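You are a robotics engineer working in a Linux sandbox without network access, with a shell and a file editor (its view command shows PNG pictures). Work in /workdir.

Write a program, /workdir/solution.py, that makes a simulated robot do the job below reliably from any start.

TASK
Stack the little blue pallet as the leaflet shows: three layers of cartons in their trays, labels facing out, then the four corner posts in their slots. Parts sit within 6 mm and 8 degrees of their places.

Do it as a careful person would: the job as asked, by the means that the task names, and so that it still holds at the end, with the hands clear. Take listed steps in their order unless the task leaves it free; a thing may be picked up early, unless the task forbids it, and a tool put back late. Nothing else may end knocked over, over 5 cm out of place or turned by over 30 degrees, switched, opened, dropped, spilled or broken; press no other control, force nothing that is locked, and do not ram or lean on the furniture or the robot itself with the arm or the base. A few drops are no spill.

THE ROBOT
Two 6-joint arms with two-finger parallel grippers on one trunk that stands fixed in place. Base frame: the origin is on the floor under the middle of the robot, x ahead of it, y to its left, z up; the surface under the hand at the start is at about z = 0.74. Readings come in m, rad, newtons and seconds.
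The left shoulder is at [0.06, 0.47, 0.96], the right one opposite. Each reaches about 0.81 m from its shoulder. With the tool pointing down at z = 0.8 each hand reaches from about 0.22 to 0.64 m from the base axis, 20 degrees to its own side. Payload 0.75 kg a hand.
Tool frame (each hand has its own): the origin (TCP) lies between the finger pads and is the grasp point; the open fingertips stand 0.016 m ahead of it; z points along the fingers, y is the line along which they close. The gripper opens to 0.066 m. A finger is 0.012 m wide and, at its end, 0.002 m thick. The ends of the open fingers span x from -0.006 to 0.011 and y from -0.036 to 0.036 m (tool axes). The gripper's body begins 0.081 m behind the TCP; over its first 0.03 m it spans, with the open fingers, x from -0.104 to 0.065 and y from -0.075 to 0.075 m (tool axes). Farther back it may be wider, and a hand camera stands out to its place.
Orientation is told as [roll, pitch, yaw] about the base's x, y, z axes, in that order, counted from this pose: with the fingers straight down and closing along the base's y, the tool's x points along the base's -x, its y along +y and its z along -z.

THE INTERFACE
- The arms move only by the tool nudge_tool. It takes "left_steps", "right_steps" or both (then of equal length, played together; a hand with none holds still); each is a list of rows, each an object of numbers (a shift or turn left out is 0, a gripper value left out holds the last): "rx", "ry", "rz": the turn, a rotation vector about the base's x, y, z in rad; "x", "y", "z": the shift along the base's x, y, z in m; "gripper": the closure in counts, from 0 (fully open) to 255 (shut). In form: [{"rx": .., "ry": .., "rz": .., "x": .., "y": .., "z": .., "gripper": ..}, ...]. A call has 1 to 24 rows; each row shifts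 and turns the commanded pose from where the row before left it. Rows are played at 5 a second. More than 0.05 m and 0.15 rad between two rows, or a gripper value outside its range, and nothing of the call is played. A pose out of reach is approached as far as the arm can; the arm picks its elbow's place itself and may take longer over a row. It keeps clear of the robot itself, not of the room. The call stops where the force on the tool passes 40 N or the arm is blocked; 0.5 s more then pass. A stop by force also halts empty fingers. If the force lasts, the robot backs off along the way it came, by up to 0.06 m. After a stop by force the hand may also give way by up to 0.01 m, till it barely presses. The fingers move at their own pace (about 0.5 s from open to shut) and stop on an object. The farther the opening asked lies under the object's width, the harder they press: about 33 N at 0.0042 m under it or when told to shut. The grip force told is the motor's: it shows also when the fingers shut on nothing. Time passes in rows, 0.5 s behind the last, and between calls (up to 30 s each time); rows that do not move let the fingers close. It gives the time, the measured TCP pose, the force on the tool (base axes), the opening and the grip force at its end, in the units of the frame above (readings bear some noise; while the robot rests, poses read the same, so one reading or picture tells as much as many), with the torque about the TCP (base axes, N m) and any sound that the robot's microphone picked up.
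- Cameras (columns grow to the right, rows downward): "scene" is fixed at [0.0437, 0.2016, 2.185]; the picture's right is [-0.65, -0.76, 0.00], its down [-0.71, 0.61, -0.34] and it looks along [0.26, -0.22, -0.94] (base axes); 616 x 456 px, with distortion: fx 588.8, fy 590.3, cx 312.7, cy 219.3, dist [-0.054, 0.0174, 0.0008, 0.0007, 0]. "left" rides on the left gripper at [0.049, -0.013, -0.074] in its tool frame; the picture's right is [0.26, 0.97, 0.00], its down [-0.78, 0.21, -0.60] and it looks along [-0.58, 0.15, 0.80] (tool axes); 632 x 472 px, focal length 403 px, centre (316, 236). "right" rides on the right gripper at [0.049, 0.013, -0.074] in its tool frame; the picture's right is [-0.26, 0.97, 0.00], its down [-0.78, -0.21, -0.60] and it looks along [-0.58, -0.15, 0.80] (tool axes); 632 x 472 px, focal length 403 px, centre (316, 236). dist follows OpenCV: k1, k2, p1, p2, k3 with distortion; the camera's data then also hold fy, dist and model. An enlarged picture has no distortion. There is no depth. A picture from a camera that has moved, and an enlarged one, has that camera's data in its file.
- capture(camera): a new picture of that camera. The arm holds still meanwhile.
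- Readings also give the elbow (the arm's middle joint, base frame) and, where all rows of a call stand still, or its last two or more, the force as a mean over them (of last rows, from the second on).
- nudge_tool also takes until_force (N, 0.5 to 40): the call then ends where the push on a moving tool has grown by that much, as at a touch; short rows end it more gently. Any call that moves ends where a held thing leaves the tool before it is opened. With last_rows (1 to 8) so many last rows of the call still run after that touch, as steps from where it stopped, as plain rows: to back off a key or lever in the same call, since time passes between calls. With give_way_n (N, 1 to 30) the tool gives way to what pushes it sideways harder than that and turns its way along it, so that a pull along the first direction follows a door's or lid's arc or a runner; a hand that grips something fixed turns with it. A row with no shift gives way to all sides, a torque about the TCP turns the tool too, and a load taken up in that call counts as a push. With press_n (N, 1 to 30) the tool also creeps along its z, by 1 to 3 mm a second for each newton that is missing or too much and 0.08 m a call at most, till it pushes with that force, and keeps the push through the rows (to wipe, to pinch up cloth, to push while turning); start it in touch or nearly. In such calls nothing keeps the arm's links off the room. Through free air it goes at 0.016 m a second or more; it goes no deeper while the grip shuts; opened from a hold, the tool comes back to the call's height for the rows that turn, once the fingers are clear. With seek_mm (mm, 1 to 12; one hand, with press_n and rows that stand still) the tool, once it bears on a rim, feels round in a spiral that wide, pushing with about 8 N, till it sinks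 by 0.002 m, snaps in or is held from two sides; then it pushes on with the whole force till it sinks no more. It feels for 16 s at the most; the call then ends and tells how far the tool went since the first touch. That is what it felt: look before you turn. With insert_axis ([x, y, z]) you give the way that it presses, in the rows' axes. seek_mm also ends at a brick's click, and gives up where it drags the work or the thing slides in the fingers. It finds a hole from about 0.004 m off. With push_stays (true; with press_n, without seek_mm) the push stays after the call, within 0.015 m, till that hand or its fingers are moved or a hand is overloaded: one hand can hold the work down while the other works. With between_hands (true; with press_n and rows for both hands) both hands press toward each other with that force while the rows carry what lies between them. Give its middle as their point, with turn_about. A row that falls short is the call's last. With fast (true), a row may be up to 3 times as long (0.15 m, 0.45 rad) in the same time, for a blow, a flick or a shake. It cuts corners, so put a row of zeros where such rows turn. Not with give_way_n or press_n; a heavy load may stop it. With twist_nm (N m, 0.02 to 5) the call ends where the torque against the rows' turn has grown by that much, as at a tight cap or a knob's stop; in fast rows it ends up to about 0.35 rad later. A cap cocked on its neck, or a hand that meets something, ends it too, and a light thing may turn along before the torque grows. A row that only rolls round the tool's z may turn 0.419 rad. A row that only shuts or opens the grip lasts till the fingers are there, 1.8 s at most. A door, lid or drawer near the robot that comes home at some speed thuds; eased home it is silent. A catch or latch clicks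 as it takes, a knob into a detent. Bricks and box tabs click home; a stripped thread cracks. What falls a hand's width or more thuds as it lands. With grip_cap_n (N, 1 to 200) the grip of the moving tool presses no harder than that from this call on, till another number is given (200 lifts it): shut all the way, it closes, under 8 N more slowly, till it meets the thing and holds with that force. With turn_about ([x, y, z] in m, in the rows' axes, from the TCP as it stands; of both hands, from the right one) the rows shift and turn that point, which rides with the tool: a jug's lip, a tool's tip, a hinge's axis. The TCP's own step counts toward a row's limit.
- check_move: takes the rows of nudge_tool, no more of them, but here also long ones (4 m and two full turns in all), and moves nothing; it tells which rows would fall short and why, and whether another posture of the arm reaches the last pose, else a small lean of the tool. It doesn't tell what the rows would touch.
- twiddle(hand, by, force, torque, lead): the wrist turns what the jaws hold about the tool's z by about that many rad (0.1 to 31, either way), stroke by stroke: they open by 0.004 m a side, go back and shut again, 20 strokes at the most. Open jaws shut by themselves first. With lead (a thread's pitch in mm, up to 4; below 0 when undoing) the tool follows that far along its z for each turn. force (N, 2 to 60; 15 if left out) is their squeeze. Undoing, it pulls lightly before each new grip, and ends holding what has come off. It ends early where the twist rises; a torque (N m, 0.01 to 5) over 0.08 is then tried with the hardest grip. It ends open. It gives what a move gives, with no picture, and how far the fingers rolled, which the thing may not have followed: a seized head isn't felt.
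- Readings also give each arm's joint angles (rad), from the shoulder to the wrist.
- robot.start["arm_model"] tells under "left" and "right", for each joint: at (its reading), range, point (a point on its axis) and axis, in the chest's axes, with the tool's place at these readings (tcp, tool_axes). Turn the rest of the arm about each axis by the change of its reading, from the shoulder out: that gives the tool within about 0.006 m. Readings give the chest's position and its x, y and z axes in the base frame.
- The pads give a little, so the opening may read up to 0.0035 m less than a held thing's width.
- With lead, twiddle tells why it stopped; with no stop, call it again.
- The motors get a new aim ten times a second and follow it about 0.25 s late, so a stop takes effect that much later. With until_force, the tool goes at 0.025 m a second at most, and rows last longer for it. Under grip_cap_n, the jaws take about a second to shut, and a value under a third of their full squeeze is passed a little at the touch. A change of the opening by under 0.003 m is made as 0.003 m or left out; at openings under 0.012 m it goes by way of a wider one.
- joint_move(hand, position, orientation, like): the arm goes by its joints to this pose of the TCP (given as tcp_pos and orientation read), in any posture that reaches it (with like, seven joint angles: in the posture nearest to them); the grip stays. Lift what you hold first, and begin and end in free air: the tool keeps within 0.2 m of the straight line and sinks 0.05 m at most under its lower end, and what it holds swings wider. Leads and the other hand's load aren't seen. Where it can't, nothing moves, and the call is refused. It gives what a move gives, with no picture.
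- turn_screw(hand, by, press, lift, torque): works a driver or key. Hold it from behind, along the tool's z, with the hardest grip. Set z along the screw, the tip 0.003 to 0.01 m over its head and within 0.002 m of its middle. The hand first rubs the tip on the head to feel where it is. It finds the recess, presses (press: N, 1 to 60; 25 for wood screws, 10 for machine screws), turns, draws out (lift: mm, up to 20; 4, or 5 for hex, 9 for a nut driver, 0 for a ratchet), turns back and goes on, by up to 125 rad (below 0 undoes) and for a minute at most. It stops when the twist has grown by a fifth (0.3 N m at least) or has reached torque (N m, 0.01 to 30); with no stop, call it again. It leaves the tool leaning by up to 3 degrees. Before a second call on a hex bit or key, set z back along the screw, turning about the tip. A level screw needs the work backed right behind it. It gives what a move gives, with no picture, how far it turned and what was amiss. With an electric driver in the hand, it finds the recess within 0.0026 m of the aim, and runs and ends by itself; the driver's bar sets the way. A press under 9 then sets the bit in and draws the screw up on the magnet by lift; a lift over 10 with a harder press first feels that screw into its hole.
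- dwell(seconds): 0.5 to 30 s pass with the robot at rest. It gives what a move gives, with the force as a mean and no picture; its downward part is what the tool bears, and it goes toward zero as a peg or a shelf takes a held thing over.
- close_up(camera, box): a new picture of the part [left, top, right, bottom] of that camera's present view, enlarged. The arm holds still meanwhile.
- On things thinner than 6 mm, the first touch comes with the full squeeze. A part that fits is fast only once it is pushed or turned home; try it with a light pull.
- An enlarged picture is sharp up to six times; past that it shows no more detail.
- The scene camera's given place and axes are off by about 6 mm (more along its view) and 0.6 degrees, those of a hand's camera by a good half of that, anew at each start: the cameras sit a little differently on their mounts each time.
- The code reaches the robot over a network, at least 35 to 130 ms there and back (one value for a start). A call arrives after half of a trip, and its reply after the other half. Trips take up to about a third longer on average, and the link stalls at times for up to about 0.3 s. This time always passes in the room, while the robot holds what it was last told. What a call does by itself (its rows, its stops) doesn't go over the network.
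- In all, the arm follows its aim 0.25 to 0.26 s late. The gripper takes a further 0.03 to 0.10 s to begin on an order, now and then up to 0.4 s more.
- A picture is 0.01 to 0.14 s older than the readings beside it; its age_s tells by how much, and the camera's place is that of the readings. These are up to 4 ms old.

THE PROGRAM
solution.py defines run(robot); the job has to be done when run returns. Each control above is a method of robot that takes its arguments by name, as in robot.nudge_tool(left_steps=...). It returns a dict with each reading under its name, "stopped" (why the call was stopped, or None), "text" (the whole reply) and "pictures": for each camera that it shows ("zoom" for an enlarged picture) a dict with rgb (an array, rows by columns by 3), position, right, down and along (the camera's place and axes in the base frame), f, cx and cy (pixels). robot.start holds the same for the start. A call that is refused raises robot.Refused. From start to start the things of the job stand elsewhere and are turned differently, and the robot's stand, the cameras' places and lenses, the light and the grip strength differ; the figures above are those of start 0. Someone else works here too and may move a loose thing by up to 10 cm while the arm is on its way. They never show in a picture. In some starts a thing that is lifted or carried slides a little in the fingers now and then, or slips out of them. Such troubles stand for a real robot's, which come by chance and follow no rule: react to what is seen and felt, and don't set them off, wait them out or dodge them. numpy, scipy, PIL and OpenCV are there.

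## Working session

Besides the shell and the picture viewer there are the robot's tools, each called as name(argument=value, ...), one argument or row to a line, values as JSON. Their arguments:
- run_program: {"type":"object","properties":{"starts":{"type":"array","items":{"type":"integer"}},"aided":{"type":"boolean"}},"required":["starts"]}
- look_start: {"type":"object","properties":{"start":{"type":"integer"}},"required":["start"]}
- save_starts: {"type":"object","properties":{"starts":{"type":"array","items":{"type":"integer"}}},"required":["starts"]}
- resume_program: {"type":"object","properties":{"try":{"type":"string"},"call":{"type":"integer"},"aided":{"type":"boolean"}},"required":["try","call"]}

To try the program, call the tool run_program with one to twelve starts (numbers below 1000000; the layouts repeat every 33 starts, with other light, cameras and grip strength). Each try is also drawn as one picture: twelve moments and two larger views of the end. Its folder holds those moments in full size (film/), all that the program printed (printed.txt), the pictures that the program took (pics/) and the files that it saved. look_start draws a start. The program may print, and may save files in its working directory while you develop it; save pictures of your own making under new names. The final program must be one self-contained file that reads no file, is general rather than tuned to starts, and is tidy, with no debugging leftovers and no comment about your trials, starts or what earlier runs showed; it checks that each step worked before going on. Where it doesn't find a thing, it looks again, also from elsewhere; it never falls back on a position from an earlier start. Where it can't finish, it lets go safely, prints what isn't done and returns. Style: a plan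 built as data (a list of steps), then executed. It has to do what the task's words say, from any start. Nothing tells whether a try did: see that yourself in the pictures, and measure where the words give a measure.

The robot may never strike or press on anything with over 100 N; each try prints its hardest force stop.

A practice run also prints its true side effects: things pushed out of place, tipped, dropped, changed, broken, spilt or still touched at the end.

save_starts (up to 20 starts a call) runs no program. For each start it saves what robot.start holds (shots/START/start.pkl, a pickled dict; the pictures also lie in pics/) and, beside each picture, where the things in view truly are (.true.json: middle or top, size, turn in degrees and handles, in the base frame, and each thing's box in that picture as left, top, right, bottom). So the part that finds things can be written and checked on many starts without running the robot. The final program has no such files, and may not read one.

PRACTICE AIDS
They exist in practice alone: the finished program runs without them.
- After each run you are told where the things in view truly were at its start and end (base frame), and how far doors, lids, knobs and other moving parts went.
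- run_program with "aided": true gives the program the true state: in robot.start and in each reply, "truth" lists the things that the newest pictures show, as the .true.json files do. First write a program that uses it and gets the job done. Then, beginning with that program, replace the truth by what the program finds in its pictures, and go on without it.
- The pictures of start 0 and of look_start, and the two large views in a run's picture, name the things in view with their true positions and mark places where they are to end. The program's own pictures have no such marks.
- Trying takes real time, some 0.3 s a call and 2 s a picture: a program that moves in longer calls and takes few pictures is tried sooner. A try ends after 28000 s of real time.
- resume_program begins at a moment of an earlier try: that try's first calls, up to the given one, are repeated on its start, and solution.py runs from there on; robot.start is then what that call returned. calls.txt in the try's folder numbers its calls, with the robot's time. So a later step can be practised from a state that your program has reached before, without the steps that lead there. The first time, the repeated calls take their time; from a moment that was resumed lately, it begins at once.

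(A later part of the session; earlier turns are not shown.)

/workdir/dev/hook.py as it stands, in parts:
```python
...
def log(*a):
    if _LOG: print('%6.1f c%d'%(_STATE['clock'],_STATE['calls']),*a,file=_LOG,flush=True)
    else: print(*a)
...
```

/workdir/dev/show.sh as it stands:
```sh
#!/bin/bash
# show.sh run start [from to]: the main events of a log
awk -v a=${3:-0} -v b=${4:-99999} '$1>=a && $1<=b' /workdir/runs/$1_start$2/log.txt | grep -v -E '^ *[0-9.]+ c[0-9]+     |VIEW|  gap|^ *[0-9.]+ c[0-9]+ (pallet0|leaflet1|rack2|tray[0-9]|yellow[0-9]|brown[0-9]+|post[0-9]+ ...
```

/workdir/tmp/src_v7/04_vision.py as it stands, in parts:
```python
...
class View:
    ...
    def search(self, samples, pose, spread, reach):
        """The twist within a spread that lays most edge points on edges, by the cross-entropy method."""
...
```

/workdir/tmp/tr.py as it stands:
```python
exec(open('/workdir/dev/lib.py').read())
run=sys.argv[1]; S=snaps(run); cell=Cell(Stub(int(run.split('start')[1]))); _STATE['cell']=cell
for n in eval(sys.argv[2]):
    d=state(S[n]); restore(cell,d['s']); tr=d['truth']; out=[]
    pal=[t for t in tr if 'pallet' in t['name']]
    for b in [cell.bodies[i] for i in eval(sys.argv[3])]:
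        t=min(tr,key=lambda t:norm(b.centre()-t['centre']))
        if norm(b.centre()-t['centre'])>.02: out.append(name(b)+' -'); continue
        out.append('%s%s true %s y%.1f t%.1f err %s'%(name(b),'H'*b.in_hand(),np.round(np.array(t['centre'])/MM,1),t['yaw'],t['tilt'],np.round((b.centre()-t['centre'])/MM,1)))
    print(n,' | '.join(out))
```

View /workdir/tmp/a.png

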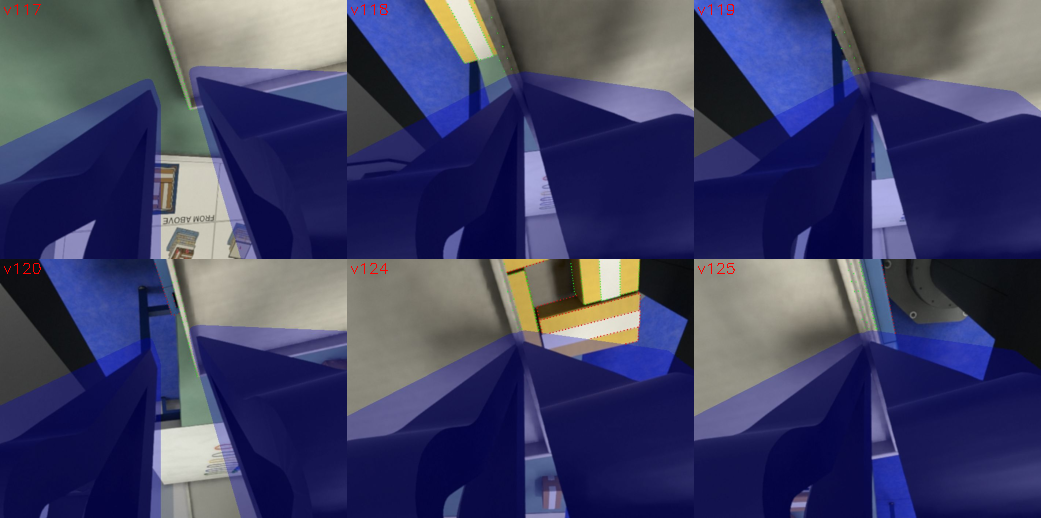

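```bash
cd /workdir && cat > tmp/trays.py <<'EOF'
import glob,re
for f in sorted(glob.glob('/workdir/runs/%s_start*/log.txt'%__import__('sys').argv[1])):
    out=[];cur=None
    for l in open(f):
        if 'PICK' in l:
            cur=[re.search(r'tilt (\d+)',l).group(1),[]] if 'tray' in l else None
        elif cur and 'SETDOWN' in l: cur=None
        elif cur and ' sink ' in l: cur[1].append(l.split('sink')[1].split()[0])
        elif cur and ' stack ' in l:
            m=re.search(r'tray\d\[(.*?)\]',l); v=[float(x) for x in m.group(1).split()] if m else [99,99,99]
            out.append('t%s:%.1f/%.1f(%d,%s)'%(cur[0],(v[0]**2+v[1]**2)**.5,v[2],len(cur[1]),cur[1][-1] if cur[1] else '')); cur=None
    print(f.split('/')[3][9:],*out)
EOF
python tmp/trays.py 026; python tmp/trays.py 025; cat tmp/pokes.py | head -30; python tmp/pokes.py 026 2>&1 | tail -30
```

```text
1651 t0:0.8/0.1(4,1.1) t24:0.4/-0.2(4,-0.0) t24:1.1/-0.2(3,0.5)
1688 t0:0.4/0.3(2,0.5) t24:1.3/0.6(5,0.1) t0:0.9/0.2(3,-0.2) t24:3.6/-0.3(2,0.0) t0:4.7/0.3(3,5.2) t0:1.3/1.3(5,-0.4) t0:2.4/0.3(6,-0.3) t0:0.9/0.5(5,1.2) t0:2.5/0.5(2,-0.8) t0:0.5/0.2(2,0.4) t0:0.3/-0.1(5,0.2) t0:0.2/0.2(3,0.2)
1723 t0:1.1/-0.1(8,0.5) t12:3.7/0.3(3,2.0) t0:3.5/0.2(3,3.7) t0:0.1/-0.2(1,1.3) t36:0.8/-0.1(4,0.6) t0:2.4/-0.0(8,1.2) t0:0.8/-0.2(5,-0.5)
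1757 t0:3.8/0.3(3,4.8) t0:0.4/0.2(1,-0.5) t0:0.3/-0.1(3,0.6) t12:0.2/-0.3(7,1.4) t0:1.1/-0.4(1,-0.5)
1792 t0:0.2/-0.0(5,0.1) t24:0.1/-0.0(6,-0.3) t24:0.5/0.3(1,-0.2)
1827 t0:0.7/0.1(3,1.2) t24:0.4/0.0(4,0.9) t36:0.1/-0.0(4,0.1)
1862 t0:2.1/0.1(3,1.6) t0:0.5/0.2(6,0.4) t0:2.2/-0.5(3,4.3) t0:1.1/0.2(1,1.5) t12:1.4/-0.0(3,0.2)
1897 t0:0.7/-0.2(4,0.7) t0:1.0/-0.2(4,0.3) t0:1.4/-0.1(3,0.2)
1933 t0:0.4/-0.1(1,0.6) t0:2.4/-0.4(3,0.0) t0:0.5/-0.2(4,1.0) t12:2.0/-0.2(3,0.4) t0:0.9/-0.1(1,0.4)
1970 t0:2.3/-0.2(6,1.2) t0:0.6/-0.0(4,-0.1) t12:1.0/0.1(8,0.3) t24:3.1/-0.5(5,-1.0) t0:0.5/-0.0(3,0.6)
2006 t0:0.4/-0.3(1,-0.1) t24:1.1/0.7(3,-0.0) t0:1.3/-0.2(6,-0.5) t24:2.9/0.1(6,-0.4) t0:0.7/-0.1(6,-0.4)
2042 t0:2.6/0.4(3,3.1) t0:0.6/0.1(7,-0.3) t24:0.6/-0.0(4,1.3) t36:1.3/-0.8(9,1.5) t0:1.4/0.1(5,0.5) t0:0.2/-0.1(6,1.0)
1029 t0:0.7/0.3(2,-1.0) t0:0.3/0.2(1,0.3) t0:0.3/0.1(0,) t0:1.8/0.1(4,0.3) t0:0.7/0.2(2,0.4)
1071 t0:0.2/-0.1(2,0.5) t24:2.1/0.1(6,0.5) t0:0.5/-0.1(6,-0.3) t24:5.7/0.3(3,-0.5) t0:0.9/0.0(1,-0.5)
1091 t0:2.1/0.3(3,4.7) t0:1.2/0.2(12,1.3) t0:0.1/0.2(3,-0.5) t12:1.6/0.7(4,0.5) t0:1.2/0.3(5,0.1)
1126 t0:1.0/0.0(4,1.4) t24:0.6/-0.1(2,0.1) t24:1.3/-0.0(4,0.5)
1180 t0:0.4/0.1(2,0.5) t24:1.1/0.3(4,-0.3) t36:0.7/0.5(4,0.6)
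1199 t0:0.8/-0.1(3,0.1) t36:1.1/-0.4(4,0.6) t36:0.5/-0.0(3,0.1)
1249 t0:0.2/0.1(2,-0.0) t24:1.3/-0.3(3,0.2) t0:0.7/-0.0(2,-0.6) t24:0.6/-0.0(2,0.2)
1284 t24:0.4/-0.1(4,1.0) t12:0.5/-0.1(1,1.1) t24:0.9/-0.5(6,0.1)
1300
1340 t0:0.3/0.1(6,-0.1) t24:1.5/-0.2(3,0.1) t0:0.7/0.0(2,0.3) t36:2.1/1.0(4,0.2) t0:0.6/-0.0(2,-0.0)
1384 t0:0.5/-0.1(4,-0.1) t0:1.2/0.1(2,0.2) t12:2.2/0.8(5,-0.6) t0:1.3/-0.0(5,-0.8)
990 t0:1.3/0.1(3,0.7) t24:0.9/-0.1(1,1.1) t36:0.3/0.7(4,0.1)
import glob,re,sys
for f in sorted(glob.glob(f'/workdir/runs/{sys.argv[1]}_start*/log.txt')):
    on=False; cur=[]
    for l in open(f):
        if 'PICK' in l: on='post' in l; cur=[l.split('tilt')[1].strip()]
        if 'SETDOWN' in l: on=False
        if on and 'sink' in l: cur.append(re.sub(r' +',' ',l.split('sink')[1].strip()))
        if on and ('released' in l or 'SETBACK' in l): print(f.split('/')[3][4:],' | '.join(cur),'=>',l.split('released')[-1].strip()[7:60]); on=False
start1827 12 | -3.9 [ 1.41 -0.44] | -12.5 [1.53 0.1 ] | 2.5 [ 4.64 -2.87] => [-0.08  0.05  0.96  0.25 -0.07  0.26]
start1827 12 | 1.6 [-5.06 -3.63] | -5.2 [0.05 0.8 ] | -13.6 [0.5 0.88] | 1.7 [-2.43 -0.83] => [ 0.07  0.02  1.36  0.07 -0.33  0.1 ]
start1827 12 => c659 SETBACK the post cannot be lined up with its slo
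start1827 12 | -6.8 [0.25 1.08] | -14.5 [0.27 0.57] | 2.4 [-0.55 3.33] => [-0.19 -0.26  1.01  0.   -0.08  0.16]
start1827 12 | 0.8 [2.74 2.34] | -2.6 [ 0.36 -0.19] | -16.1 [-0.13 -0.45] | 2.8 [1.93 1.8 ] => [ 0.61  0.28  1.28  0.14  0.03 -0.23]
start1862 12 | -4.5 [0.17 0.4 ] | -12.0 [-0.04 0.78] | 2.4 [ 2.47 -1.54] => [ 0.08 -0.29  1.27  0.04 -0.15 -0.44]
start1862 12 | -5.0 [-0.15 0.59] | -12.9 [0.65 0.78] | 3.0 [-1.77 -2.03] => [ 0.26 -0.04  1.21 -0.08 -0.08 -0.49]
start1862 12 | -5.0 [ 1.75 -0.35] | -12.8 [0.89 0.06] | 2.5 [-0.74 2.38] => [ 0.11 -0.57  1.46 -0.12  0.07  0.48]
start1862 12 | -3.9 [ 0.21 -0.1 ] | -15.6 [-1.09 -0.9 ] | 1.7 [ 0.98 -0.55] => [-0.3   0.17 -0.01  0.12 -0.1   0.23]
start1897 12 | -6.1 [0.05 0.47] | -14.7 [0.31 0.49] | 2.7 [ 4.26 -2.61] => [ 0.22  0.37  1.51  0.24 -0.06  0.1 ]
start1897 12 | -5.4 [-0.45 -0.3 ] | -13.6 [0.67 1.21] | 2.8 [-1.51 -1.86] => [ 0.09  0.31  1.55  0.19 -0.07  0.05]
start1897 12 | -6.1 [1.73 0.14] | -13.3 [0.61 1.61] | 2.1 [-1.45 4.21] => [ 0.46  0.24  1.42  0.15 -0.26 -0.08]
start1897 12 => c666 SETBACK a pose is out of the right arm's reach
start1897 24 | -6.1 [ 0.47 -0.24] | -14.3 [ 1.11 -0.29] | 2.6 [2.24 2.74] => [ 0.07  0.03  1.21 -0.08  0.02  0.  ]
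start1933 12 | -4.8 [-0.47 0.25] | -13.0 [-0.53 0.51] | 2.2 [ 0.09 -1.5 ] => [ 0.21  0.27  1.02  0.06 -0.14 -0.32]
start1933 12 | -5.7 [0.69 0.46] | -13.7 [1.53 0.97] | 2.2 [-2.61 -2.85] => [-0.09  0.1   1.2   0.06  0.05 -0.06]
start1933 12 | -4.2 [ 0.82 -0.34] | -12.2 [-0.26 0.7 ] | 2.0 [-1.15 3.25] => [-0.01  0.38  0.35  0.22 -0.27  0.36]
start1933 12 | -6.9 [-1.13 -0.61] | -14.3 [-0.87 -1.24] | 2.2 [1.04 1.56] => [ 0.15  0.33  1.13  0.19 -0.07 -0.4 ]
start1970 12 | -4.0 [ 2.69 -0.77] | -13.9 [ 2.25 -0.07] | 2.0 [ 5.07 -1.45] => [-0.01 -0.    1.28  0.1  -0.1  -0.27]
start1970 12 | -4.8 [ 0.47 -0.29] | -12.7 [ 0.19 -0.6 ] | 2.3 [-2.42 -1.84] => [-0.16 -0.14  1.27  0.17 -0.25 -0.16]
start1970 12 => c710 SETBACK the post cannot be lined up with its slo
start1970 6 | -5.7 [ 0.87 -0.27] | -14.3 [ 1.25 -0.36] | 2.0 [0.73 1.99] => [ 0.99  0.22  0.31  0.01 -0.2  -0.56]
start1970 18 | -7.5 [ 1.2 -0.99] | -11.0 [ 2.39 -0.94] | 1.7 [ 3.28 -0.44] => [ 2.41 -2.43  0.24  0.29  0.03  0.11]
start2006 12 | 1.5 [-0.33 0.15] | 0.8 [0.04 0.23] | -8.4 [-1.47 -3.18] | -20.1 [-1.98 -4.02] | 1.6 [ 0.36 -0.04] => [-0.09 -0.3   0.57 -0.01 -0.25 -0.52]
start2006 12 | -6.5 [-1.27 1.03] | -14.6 [-1.02 0.84] | 2.6 [ 2.15 -0.54] => [ 0.34  0.13  1.33  0.04 -0.17  0.3 ]
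start2006 12 | 1.2 [-2.11 -4.98] | -4.9 [0.04 0.7 ] | -12.7 [0.55 0.46] | 1.9 [-0.7 -1.72] => [-0.49  0.71  1.36  0.11 -0.09  0.01]
start2006 0 | -6.4 [ 0.54 -0.07] | -14.0 [ 1. -0.52] | 2.3 [-0.08 1.83] => [-0.13  0.25  0.62  0.02  0.01 -0.74]
start2042 12 | -5.6 [-1.31 1.64] | -13.8 [-1.51 1.28] | 2.3 [ 3.57 -0.85] => [ 0.1   0.51  0.76 -0.04  0.07  0.19]
start2042 12 | -5.8 [1.13 0.18] | -13.6 [1.46 0.52] | 2.1 [-1.15 -3.05] => [ 0.01 -0.16  1.31  0.29 -0.05 -0.24]
start2042 12 | -4.8 [ 1.67 -0.5 ] | -13.9 [ 2.58 -1.29] | 2.6 [-1.32 1.47] => [ 0.15  0.44 -0.01  0.05 -0.46  0.98]
```

```bash
cd /workdir && W=150 dev/show.sh 026 2042 | awk '/STEP post 1/{p=1} p' | grep -v -E ' stack ' | cut -c1-140 | head -90; for s in 1827 1862 1897 1933 1970; do echo == $s;  W=150 dev/show.sh 026 $s | grep -E -B1 -A2 'SETBACK' | grep -v ' stack ' | cut -c1-140; done
```

```text
1451.6 c873 STEP post 1
1451.6 c874 PICK right post19 [ 0.57 -0.33] tilt 12 
1484.2 c895   released post19 [ 0.1   0.51  0.76 -0.04  0.07  0.19]
1491.2 c899 STEP post 2
1491.2 c900 PICK right post20 [ 0.58 -0.39] tilt 12 
1525.1 c921   released post20 [ 0.01 -0.16  1.31  0.29 -0.05 -0.24]
1527.4 c923 STEP post 3
1527.4 c924 PICK right post18 [ 0.63 -0.31] tilt 12 ROUGH
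1540.5 c932 SETDOWN [ 0.46 -0.25]
1554.0 c942   released post18 [ 2.57  2.22  1.09  0.05 -0.12  0.2 ]
1554.0 c943 PICK right post18 [ 0.44 -0.26] tilt 12 
1591.8 c966   released post18 [ 0.15  0.44 -0.01  0.05 -0.46  0.98]
1595.2 c968 STEP post 4
1595.2 c969 PICK right post21 [ 0.64 -0.37] tilt 12 ROUGH
1609.4 c977 SETDOWN [ 0.61 -0.53]
1631.9 c993 LOSE post21
1631.9 c993 SETBACK the post is not where it should be
1641.1 c998 SEARCH ['post21']
1748.9 c1061 SEARCHED ['post21']
1748.9 c1061 SETBACK no hand can take the part
1769.2 c1071 SETBACK no hand can take the part
1773.0 c1074 SETBACK no hand can take the part
1775.2 c1077 SETBACK no hand can take the part
1777.4 c1080 SETBACK no hand can take the part
1779.7 c1083 SETBACK no hand can take the part
1781.9 c1086 SETBACK no hand can take the part
1789.4 c1089 SUMMARY t0.3 b2.2 b1.4 b2.6 b2.3 t2.3 y1.2 y3.5 y5.2 y3.1 t0.4 b1.9 b2.8 b2.8 b1.1 p2.3 p2.6 p2.8 -
== 1827
 564.5 c326 STOPPED stopped in row 6 (right hand): the held thing left the tool; the commanded pose is now the measured one clock: 564.5
 564.5 c326 SETBACK the right arm was stopped: stopped in row 6 (right hand): the held thing left the tool; the commanded pose is now the me
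 565.5 c327 LOSE yellow9
--
 803.4 c465 STOPPED stopped in row 6 (right hand): the held thing left the tool; the commanded pose is now the measured one clock: 803.4
 803.4 c465 SETBACK the right arm was stopped: stopped in row 6 (right hand): the held thing left the tool; the commanded pose is now the me
 803.4 c465 LOSE brown16
 808.4 c469 ADOPT brown16 True [0.31 0.04]
--
1124.3 c651 PICK right post20 [ 0.58 -0.45] tilt 12 
1139.5 c659 SETBACK the post cannot be lined up with its slot
1139.5 c659 SETDOWN [ 0.48 -0.3 ]
1158.9 c668   released post20 [ 1.21  2.85  0.82  0.28 -0.02 -0.3 ]
== 1862
 602.2 c340 STOPPED stopped in row 6 (right hand): the force on the tool passed its limit at 48 N (the readings are from after the stop); th
 602.2 c340 SETBACK the right arm was stopped: stopped in row 6 (right hand): the force on the tool passed its limit at 48 N (the readings a
 610.6 c346 LOSE yellow7
== 1897
  75.4 c33 LOSE brown10
  78.7 c35 SETBACK the brown is not where it should be
  78.7 c36 ADOPT brown10 True [ 0.29 -0.1 ]
  78.7 c36 PICK right tray3 [ 0.6 -0.2] tilt 0 
--
1197.6 c660 PICK right post21 [ 0.55 -0.4 ] tilt 12 
1208.4 c666 SETBACK a pose is out of the right arm's reach
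1208.4 c666 SETDOWN [ 0.56 -0.53]
1227.6 c677   released post21 [ 1.91 -1.07  1.5  -0.14 -0.13 -0.26]
== 1933
 123.6 c63 STOPPED stopped in row 5 (right hand): the held thing left the tool; the commanded pose is now the measured one clock: 123.6
 123.6 c63 SETBACK the right arm was stopped: stopped in row 5 (right hand): the held thing left the tool; the commanded pose is now the mea
 123.6 c63 LOSE brown17
 124.6 c65 SEARCH ['brown17']
== 1970
1240.4 c703 PICK right post20 [ 0.51 -0.29] tilt 12 
1253.6 c710 SETBACK the post cannot be lined up with its slot
1253.6 c710 SETDOWN [ 0.38 -0.28]
1271.0 c720   released post20 [-0.21  1.97  0.49  0.02 -0.12  0.38]
```

```bash
cd /workdir && awk '$1>=1595 && $1<=1632' runs/026_start2042/log.txt | grep -E 'post21|sink|VIEW|gap|SET' | cut -c1-130; python tmp/tr.py 026_start2042 "range(283,293)" "(21,)" ; echo; awk '$1>=575 && $1<=640' runs/026_start1862/log.txt | grep -v -E ' (ok|NO) sh' | cut -c1-420
```

```text
1595.2 c968 VIEW 261 cam right
1595.2 c969 VIEW 262 cam scene
1595.2 c969     post21    ok sh 0.91 su 0.80 L 388 chi  0.4 [ 0.03 -0.04  0.01  0.07  0.05  0.  ]
1595.2 c969 PICK right post21 [ 0.64 -0.37] tilt 12 ROUGH
1601.1 c971 VIEW 263 cam right
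1601.1 c971     post21    ok sh 0.92 su 0.72 L 268 chi  3.7 [ 0.07 -0.47 -0.4   0.17 -0.06 -0.04]
1609.4 c977   gap 1.8
1609.4 c977 SETDOWN [ 0.61 -0.53]
1613.0 c979 VIEW 264 cam right
1613.0 c979     post21    ok sh 0.98 su 0.90 L 205 chi  1.8 [-2.26 -2.65 -0.23 -0.68  0.77  0.5 ]
1616.2 c981     sink 1.9 [ 0.43 -0.44]
1617.8 c982     sink 2.1 [-3.64  1.68]
1619.4 c983     sink 1.9 [-3.47  1.71]
1620.9 c984     sink 1.9 [-2.54  1.43]
1623.8 c987 VIEW 265 cam right
1623.8 c987     post21    NO sh 0.41 su 0.13 L 255 chi  1.7 [-1.08 -0.11 -0.21  0.19  1.25 -0.27]
1623.8 c987     post21    NO sh 0.29 su 0.11 L 259 chi  2.0 [-3.35  1.18  0.12 -0.34 -1.38 -0.34]
1626.2 c989 VIEW 266 cam right
1626.2 c989     post21    NO sh 0.00 su 0.00 L 504 chi  0.0 [ 0.  0.  0.  0.  0. -0.]
1626.2 c989     post21    NO sh 0.07 su 0.00 L 495 chi  5.0 [ 1.46  8.61  0.58 -0.38  0.2  -3.13]
1628.9 c991 VIEW 267 cam right
1628.9 c991     post21    NO sh 0.00 su 0.00 L 469 chi  0.0 [0. 0. 0. 0. 0. 0.]
1628.9 c991     post21    NO sh 0.00 su 0.00 L 469 chi  0.0 [ 0.  0.  0. -0. -0. -0.]
1631.9 c993 VIEW 268 cam right
1631.9 c993     post21    NO sh 0.19 su 0.06 L 466 chi  8.1 [-2.77 -0.1   0.05  0.13 -2.61 -0.16]
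1631.9 c993     post21    NO sh 0.35 su 0.08 L 473 chi 12.2 [-3.06  9.92  1.23 -1.47 -2.52 -1.79]
1631.9 c993 LOSE post21
1631.9 c993 SETBACK the post is not where it should be
283 post21 -
284 post21 -
285 post21 -
286 post21 -
287 post21 -
288 post21 -
289 post21 -
290 post21 -
291 post21 -
292 post21 -

 577.4 c327 VIEW 97 cam right
 581.5 c329     sink 0.3 [0.68 0.97]
 583.2 c330     sink 0.1 [ 1.41 -0.46]
 586.3 c333 VIEW 98 cam right
 586.3 c333   released yellow6 [ 1.61 -0.68  0.07 -0.08  0.06  0.02]
 589.9 c335 VIEW 99 cam right
 589.9 c335   stack tray5[ 0.6 -1.1  0.1] yellow9[-23.6  42.1  -0.1] yellow6[-42.  -22.8   0.1]
 589.9 c335 STEP carton 3 of layer 2
 589.9 c336 VIEW 100 cam scene
 589.9 c336 PICK right yellow7 [ 0.48 -0.53] tilt 0 
 599.8 c339 VIEW 101 cam right
 602.2 c340 STOPPED stopped in row 6 (right hand): the force on the tool passed its limit at 48 N (the readings are from after the stop); the commanded pose is now the measured one clock: 602.2
 602.2 c340 SETBACK the right arm was stopped: stopped in row 6 (right hand): the force on the tool passed its limit at 48 N (the readings are from after the stop); the commanded pose is now the measured one
 610.6 c345 VIEW 102 cam right
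 610.6 c345   stack tray5[ 0.7 -1.1  0.1] yellow9[-23.6  42.2  -0.1] yellow6[-41.8 -22.8   0.1]
 610.6 c346 VIEW 103 cam scene
 610.6 c346 LOSE yellow7
 610.6 c346 ADOPT yellow7 True [ 0.44 -0.5 ]
 616.1 c348 VIEW 104 cam right
 616.1 c349 VIEW 105 cam scene
 616.1 c349 PICK right yellow7 [ 0.44 -0.5 ] tilt 0 
 620.8 c351 VIEW 106 cam right
 626.7 c354   gap 42.0
 630.8 c356 VIEW 107 cam right
 635.0 c359 VIEW 108 cam right
```

```bash
cd /workdir && wc -l src/*.py && cat src/01_geometry.py src/02_shapes.py
```

```text
   189 src/01_geometry.py
   180 src/02_shapes.py
   107 src/03_belief.py
   259 src/04_vision.py
   181 src/05_arm.py
   366 src/06_cell.py
   304 src/07_planner.py
   260 src/08_skills.py
   220 src/09_job.py
  2066 total
"""Stack the model pallet: three trays of four cartons each, then the four corner posts.

One running estimate holds the joint offsets of both arms, the mounts of the cameras and the pose
of every part. Each picture corrects it by matching the edges of known shapes, and every move is
planned and checked against it. The job itself is a list of steps, built in `make_plan`.
"""
import contextlib
import functools
import itertools
from collections import namedtuple

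import cv2
import numpy as np
from scipy.linalg import eigh
from scipy.spatial.transform import Rotation

MM = 0.001
DEG = np.pi / 180
QUARTER = np.pi / 2
X, Y, Z = range(3)
TABLE = 0.74
MAT = ((0.26, 0.93), (-0.60, 0.60))


class Setback(Exception):
    """A step went wrong in a way that another attempt may put right."""


class GiveUp(Exception):
    """The job cannot be finished."""


# ---------------------------------------------------------------- frames (4 x 4, or stacks of them)

inverse = np.linalg.inv
norm = np.linalg.norm


def turn(axis, angle):
    angle = np.asarray(angle, float)
    frame = np.zeros(angle.shape + (4, 4)) + np.eye(4)
    i, j = (axis + 1) % 3, (axis + 2) % 3
    frame[..., i, i] = frame[..., j, j] = np.cos(angle)
    frame[..., j, i] = np.sin(angle)
    frame[..., i, j] = -np.sin(angle)
    return frame


def shift(x=0.0, y=0.0, z=0.0):
    frame = np.zeros(np.broadcast(x, y, z).shape + (4, 4)) + np.eye(4)
    frame[..., 0, 3], frame[..., 1, 3], frame[..., 2, 3] = x, y, z
    return frame


def compose(rotation, position):
    frame = shift(*position)
    frame[:3, :3] = rotation
    return frame


def displace(twist):
    return compose(Rotation.from_rotvec(twist[3:]).as_matrix(), twist[:3])


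def twist_of(frame):
    return np.r_[frame[:3, 3], Rotation.from_matrix(frame[:3, :3]).as_rotvec()]


def adjoint(frame):
    """Turns a twist in the frame's own axes into one about the origin of its parent."""
    rotation = frame[:3, :3]
    lever = np.cross(frame[:3, 3], rotation.T).T
    return np.block([[rotation, lever], [np.zeros((3, 3)), rotation]])


def carry(frame, points):
    return points @ np.swapaxes(frame[..., :3, :3], -1, -2) + frame[..., None, :3, 3]


def heading(frame):
    return np.arctan2(frame[1, 0] - frame[0, 1], frame[0, 0] + frame[1, 1])


def lean(frame):
    return np.arccos(np.clip(frame[2, 2], -1, 1))


def upright(x, y, yaw, z=TABLE):
    return shift(x, y, z) @ turn(Z, yaw)


def raised(frame, height):
    return shift(z=height) @ frame


def flattened(frame):
    return upright(frame[0, 3], frame[1, 3], heading(frame))


def apart(a, b):
    """Distance between two frames, seen from above."""
    return norm(a[..., :2, 3] - b[..., :2, 3], axis=-1)


def wrap(angle, period=2 * np.pi):
    return (angle + period / 2) % period - period / 2


def grid(*axes):
    return np.array(list(itertools.product(*axes)), float)


def between(a, b, count):
    """Frames along the straight way from a to b, without a itself."""
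    spin = twist_of(inverse(a) @ b)
    return np.array([a @ displace(spin * k / count) for k in range(1, count + 1)])


# ---------------------------------------------------------------- the arms

DOWN = np.diag([-1.0, 1.0, -1.0, 1.0])
HANDS = {"left": -1, "right": 1}
SHOULDERS = {"left": shift(0.06, 0.47, 0.96), "right": shift(0.06, -0.47, 0.96)}
JOINTS = ((Z, shift()), (Y, shift()), (Y, shift(0.05955, 0, 0.3)), (Z, shift(z=0.3)), (Y, shift()), (Z, shift()))
HAND_LENGTH = 0.1998
UPPER_ARM, ELBOW_BEND, FOREARM = np.hypot(0.05955, 0.3), np.arctan2(0.05955, 0.3), 0.3
JOINT_LOW = np.array([-1.9, -1.6, 0.3, -2.2, 0.2, -2.95])
JOINT_HIGH = np.array([1.9, 1.18, 2.7, 2.2, 2.1, 2.95])
REACH, FULL_STRETCH = 0.594, 0.604
FINGERTIP = np.array([6.0, 0.0, 15.5]) * MM
WIDE_OPEN = 66 * MM


def link_frames(hand, joints, shoulder=None):
    """The frame after each joint, then that of the tool."""
    frames = [SHOULDERS[hand] if shoulder is None else shoulder]
    for i, (axis, link) in enumerate(JOINTS):
        frames.append(frames[-1] @ link @ turn(axis, joints[..., i] * (HANDS[hand] if axis == Z else 1)))
    return frames[1:] + [frames[-1] @ shift(z=HAND_LENGTH)]


def tool_pose(hand, joints):
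    return link_frames(hand, joints)[-1]


def solve_joints(hand, tool):
    """Joint angles with the elbow up, and how far the wrist then is from the shoulder."""
    sign = HANDS[hand]
    wrist = tool[..., :3, 3] - HAND_LENGTH * tool[..., :3, 2] - SHOULDERS[hand][:3, 3]
    span = norm(wrist, axis=-1)
    bend = np.arccos(np.clip((span ** 2 - UPPER_ARM ** 2 - FOREARM ** 2) / (2 * UPPER_ARM * FOREARM), -1, 1))
    waist = np.arctan2(wrist[..., 1], wrist[..., 0])
    shoulder = (np.arctan2(norm(wrist[..., :2], axis=-1), wrist[..., 2]) - ELBOW_BEND
                - np.arctan2(FOREARM * np.sin(bend), UPPER_ARM + FOREARM * np.cos(bend)))
    elbow = bend + ELBOW_BEND
    rest = turn(Y, -shoulder - elbow) @ turn(Z, -waist) @ tool
    joints = [sign * waist, shoulder, elbow, sign * np.arctan2(rest[..., 1, 2], rest[..., 0, 2]),
              np.arccos(np.clip(rest[..., 2, 2], -1, 1)), sign * np.arctan2(rest[..., 2, 1], -rest[..., 2, 0])]
    return np.stack(joints, -1), span


def fingers_at(point, yaw, tilt=0.0, skew=0.0):
    """The tool with its fingertips at a point: tilt is about the closing line, skew across it."""
    return shift(*point) @ turn(Z, yaw) @ turn(X, skew) @ turn(Y, -tilt) @ DOWN @ shift(*-FINGERTIP)


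def camera_mount(hand):
    sign = HANDS[hand]
    axes = np.array([[-0.2561 * sign, 0.9666, 0], [-0.7757, -0.2055 * sign, -0.5967],
                     [-0.5768, -0.1528 * sign, 0.8025]]).T
    return compose(Rotation.from_matrix(axes).as_matrix(), (0.0486, 0.013 * sign, -0.0736))


def finger_points(opening, z=(15.5, 9, 2, -5, -13, -22, -35, -44, -58, -75), across=2):
    """Points on the faces of both fingers, as an array (finger, point, xyz) in the tool frame."""
    stations = [-75, -55, -44, -35, 15.5]
    xs = np.interp(z, stations, [-28, -28, -25, -21, 1]), np.interp(z, stations, [27, 28, 29, 19, 11])
    ys = np.interp(z, stations, [5, 5, 4.5, 4, 0]), np.interp(z, stations, [26, 26, 24, 22, 2])
    finger = np.vstack([np.c_[x, y, z] for x in np.linspace(*xs, across) for y in ys]) * MM + [0, opening / 2, 0]
    return np.array([finger, finger * [1, -1, 1]])


def hand_balls(hand):
    """Balls (xyz, radius) that cover the gripper's body and its cameras, in the tool frame."""
    rail = grid((-14, 14), np.linspace(-64, 64, 7), (-95,), (18,))
    housing = grid((-8,), (0,), (-125, -160, -200), (42,))
    block = grid((-70, -98), (-10, 10), (-105, -128), (21,))
    camera = [(52, 13 * HANDS[hand], -85, 18), (32, 8 * HANDS[hand], -100, 16)]
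    return np.vstack([rail, housing, block, camera]) * MM


# ---------------------------------------------------------------- the parts (mm, origin under the middle)

PAINTS = {"mat": (125, 155, 130), "blue": (80, 125, 190), "hole": (25, 30, 35), "board": (225, 215, 200),
          "brown": (205, 155, 95), "yellow": (225, 190, 75), "tape": (245, 240, 235), "wood": (165, 115, 65)}
LOG_PAINTS = {name: np.log(np.array(rgb) + 12.0) for name, rgb in PAINTS.items()}
DECK, TRAY_FLOOR, CARTON_HEIGHT, POST_LENGTH, SLOT_FLOOR, RACK_FLOOR = 30.0, 3.0, 40.0, 170.0, 8.0, 6.0


class Shape:
    """Painted boxes, the edges to look for, and probes: groups of points whose colour gives it away."""

    def __init__(self, symmetry, mount=shift()):
        self.symmetry, self.mount = symmetry, mount
        self.low, self.high, self.paint = np.zeros((0, 3)), np.zeros((0, 3)), np.zeros((0, 3))
        self.solid, self.edges, self.probes = np.zeros(0, bool), np.zeros((0, 2, 3)), []

    def box(self, corner, opposite, paint, edges="all", solid=True):
        low, high = np.minimum(corner, opposite) * MM, np.maximum(corner, opposite) * MM
        self.low, self.high = np.vstack([self.low, low]), np.vstack([self.high, high])
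        self.paint, self.solid = np.vstack([self.paint, LOG_PAINTS[paint]]), np.append(self.solid, solid)
        for a, b in itertools.combinations(grid(*zip(low, high)), 2):
            if np.count_nonzero(a != b) == 1 and (edges == "all" or edges == "top" and a[Z] == high[Z]):
                self.edges = np.concatenate([self.edges, carry(self.mount, np.array([a, b]))[None]])

    def probe(self, colour, points, copies=1, present=True):
        for k in range(copies):
            frame = turn(Z, 2 * np.pi * k / copies) @ self.mount
            self.probes.append((colour, present, carry(frame, points * MM)))

    def outline(self, spacing=0.02):
        """Points along the edges of the solid boxes."""
        points = []
        for low, high in zip(self.low[self.solid], self.high[self.solid]):
            axes = [np.linspace(a, b, int(np.ceil((b - a) / spacing)) + 1) for a, b in zip(low, high)]
            points += [p for p in grid(*axes) if np.count_nonzero((p == low) | (p == high)) >= 2]
        return carry(self.mount, np.array(points))

    def corners(self):
        return carry(self.mount, grid(*zip(self.low.min(0), self.high.max(0))))


def pallet_shape():
    shape = Shape(4)
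    shape.box((-84, -84, 0), (84, 84, DECK), "blue", "top")
    holes = [((x - 3, 10), (x + 3, 44)) for x in (12, 26, 40)]
    holes += [((53.4, 72.4), (76.6, 76.6)), ((72.4, 53.4), (76.6, 76.6))]
    for (a, b), mirror in itertools.product(holes, grid((-1, 1), (-1, 1))):
        shape.box((*a * mirror, DECK - 1), (*b * mirror, DECK + 0.02), "hole", "top", solid=False)
    shape.probe("blue", grid(np.linspace(-76, 76, 7), (80,), (DECK,)), copies=4)
    shape.probe("blue", grid(np.linspace(-76, 76, 7), (99,), (DECK / 2,)), copies=4, present=False)
    return shape


def tray_shape():
    shape = Shape(4)
    shape.box((-70.5, -70.5, 0), (70.5, 70.5, TRAY_FLOOR), "board", None)
    for side in (-1, 1):
        shape.box((-70.5, 68 * side, 0), (70.5, 70.5 * side, 14), "board")
        shape.box((68 * side, -70.5, 0), (70.5 * side, 70.5, 14), "board")
    lowest_inside = (shape.edges[:, :, Z].max(1) == 0) & (np.abs(shape.edges[:, :, :2]).max(1).min(1) < 70 * MM)
    shape.edges = shape.edges[~lowest_inside]
    shape.probe("white", grid((10, 40, 64), (25, 64), (8,)), copies=4)
    shape.probe("white", grid(np.linspace(-64, 64, 7), (81,), (7,)), copies=4, present=False)
    return shape


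def carton_shape(colour):
    shape = Shape(2)
    shape.box((-41.9, -21.55, 0), (41.9, 21.55, CARTON_HEIGHT - 0.1), colour)
    shape.box((-42.3, -7.5, 28), (42.3, 7.5, CARTON_HEIGHT), "tape", solid=False)
    shape.probe("white", grid((8, 18, 28, 38), (-3, 3), (CARTON_HEIGHT,)), copies=2)
    for side in (-15, 15):
        shape.probe(colour, grid((8, 18, 28, 38), (side,), (CARTON_HEIGHT,)), copies=2)
    return shape


def post_shape():
    """The origin is at the foot's rounded outer corner; the legs run along -x and -y."""
    shape = Shape(1)
    shape.box((-22, -3, 0), (-1.5, 0, POST_LENGTH), "wood")
    shape.box((-3, -22, 0), (0, -1.5, POST_LENGTH), "wood")
    return shape


def rack_shape():
    shape = Shape(4)
    shape.box((-50, -50, 0), (50, 50, 27.5), "wood")
    shape.probe("brown", grid((0, 22, 45), (10, 45), (27.5,)), copies=4)
    shape.probe("card", np.vstack([grid((31,), (40,), (70, 110, 160)), grid((40,), (31,), (70, 110, 160))]), 4)
    ring = grid(np.linspace(-45, 45, 4), (-62, 62), (14,))
    shape.probe("brown", np.vstack([ring, ring[:, [1, 0, 2]]]), present=False)
    return shape


def leaflet_shape():
    """The origin is under the middle of the lower edge; the sheet leans back along +x."""
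    shape = Shape(1, turn(Y, 30 * DEG))
    shape.box((0, -210, 2), (3, 210, 299), "board")
    shape.edges = shape.edges[shape.edges[:, :, Z].min(1) < 0.1]
    for side in (-1, 1):
        for present, margin in ((True, -7), (False, 12)):
            shape.probe("white", grid((0,), side * np.linspace(20, 200, 6), (2 - margin,)), present=present)
            shape.probe("white", grid((0,), (side * (210 + margin),), np.linspace(15, 120, 5)), present=present)
    return shape


def tower_shape():
    """The room that the finished stack takes up."""
    shape = Shape(4)
    shape.box((-77, -77, 0), (77, 77, SLOT_FLOOR + POST_LENGTH), "wood")
    return shape


def furniture_shape():
    """The table and the platform that carries the arms, in the base frame."""
    shape = Shape(1)
    shape.box((-1500, -2000, 0), (2500, 2000, TABLE / MM), "mat", None)
    shape.box((-500, -620, 0), (195, 620, 850), "hole", None)
    return shape


TOWER, FURNITURE = tower_shape(), furniture_shape()
SHAPES = {"pallet": pallet_shape(), "tray": tray_shape(), "brown": carton_shape("brown"),
          "yellow": carton_shape("yellow"), "post": post_shape(), "rack": rack_shape(), "leaflet": leaflet_shape()}
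OUTLINES = {kind: shape.outline() for kind, shape in SHAPES.items()}
CARTONS = ("brown", "yellow")
INVENTORY = {"pallet": 1, "leaflet": 1, "rack": 1, "tray": 3, "yellow": 4, "brown": 8}


def cast(origin, rays, scene):
    """Depth and expected log colour of what the rays meet in a scene of (shape, pose) pairs."""
    depth = np.where(rays[:, Z] < -1e-6, (TABLE - 1e-4 - origin[Z]) / np.minimum(rays[:, Z], -1e-6), 9.0)
    colour = np.tile(LOG_PAINTS["mat"], (len(rays), 1))
    for shape, pose in scene:
        pose = pose @ shape.mount
        start, along = (origin - pose[:3, 3]) @ pose[:3, :3], rays @ pose[:3, :3] + 1e-12
        bounds = (shape.low.min(0) - start) / along, (shape.high.max(0) - start) / along
        near = np.nonzero(np.minimum(*bounds).max(1) < np.maximum(*bounds).min(1))[0]
        if len(near) == 0:
            continue
        slabs = (shape.low - start) / along[near, None], (shape.high - start) / along[near, None]
        entries = np.minimum(*slabs)
        entry = entries.max(2)
        entry[(entry >= np.maximum(*slabs).min(2)) | (entry <= 0)] = np.inf
        box, rows = entry.argmin(1), np.arange(len(near))
        axis = entries[rows, box].argmax(1)
        facing_up = np.clip(-np.sign(along[near, axis]) * pose[Z, axis], 0, 1)
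        hit = entry[rows, box] < depth[near]
        depth[near[hit]] = entry[rows, box][hit]
        colour[near[hit]] = (shape.paint[box] + 0.45 * (facing_up[:, None] - 1))[hit]
    return depth, colour


class Obstacles:
    """The solid boxes of a scene, for measuring clearances."""

    def __init__(self, scene, furniture=True):
        frames, halves = [], []
        for shape, pose in [(FURNITURE, shift())] * furniture + list(scene):
            for low, high in zip(shape.low[shape.solid], shape.high[shape.solid]):
                frames.append(pose @ shape.mount @ shift(*(low + high) / 2))
                halves.append((high - low) / 2)
        self.frames, self.halves = np.reshape(frames, (-1, 4, 4)), np.reshape(halves, (-1, 3))

    def clearance(self, points, radii=0.0, limit=0.05):
        """Least distance from each set of balls (..., ball, xyz) to any box, up to a limit."""
        columns, radii = points.reshape(-1, 3).T.copy(), np.broadcast_to(radii, points.shape[:-1]).ravel()
        least = np.full(len(radii), limit)
        extents = (np.abs(self.frames[:, :3, :3]) @ self.halves[..., None]) + limit + radii.max(initial=0)
        for frame, half, extent in zip(self.frames, self.halves, extents):
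            near = np.nonzero(np.abs(columns[X] - frame[X, 3]) < extent[X])[0]
            for axis in (Y, Z):
                near = near[np.abs(columns[axis, near] - frame[axis, 3]) < extent[axis]]
            if len(near):
                beyond = np.abs(frame[:3, :3].T @ (columns[:, near] - frame[:3, 3:])) - half[:, None]
                distance = norm(np.maximum(beyond, 0), axis=0) + np.minimum(beyond.max(0), 0)
                least[near] = np.minimum(least[near], distance - radii[near])
        return least.reshape(points.shape[:-1]).min(-1)
```

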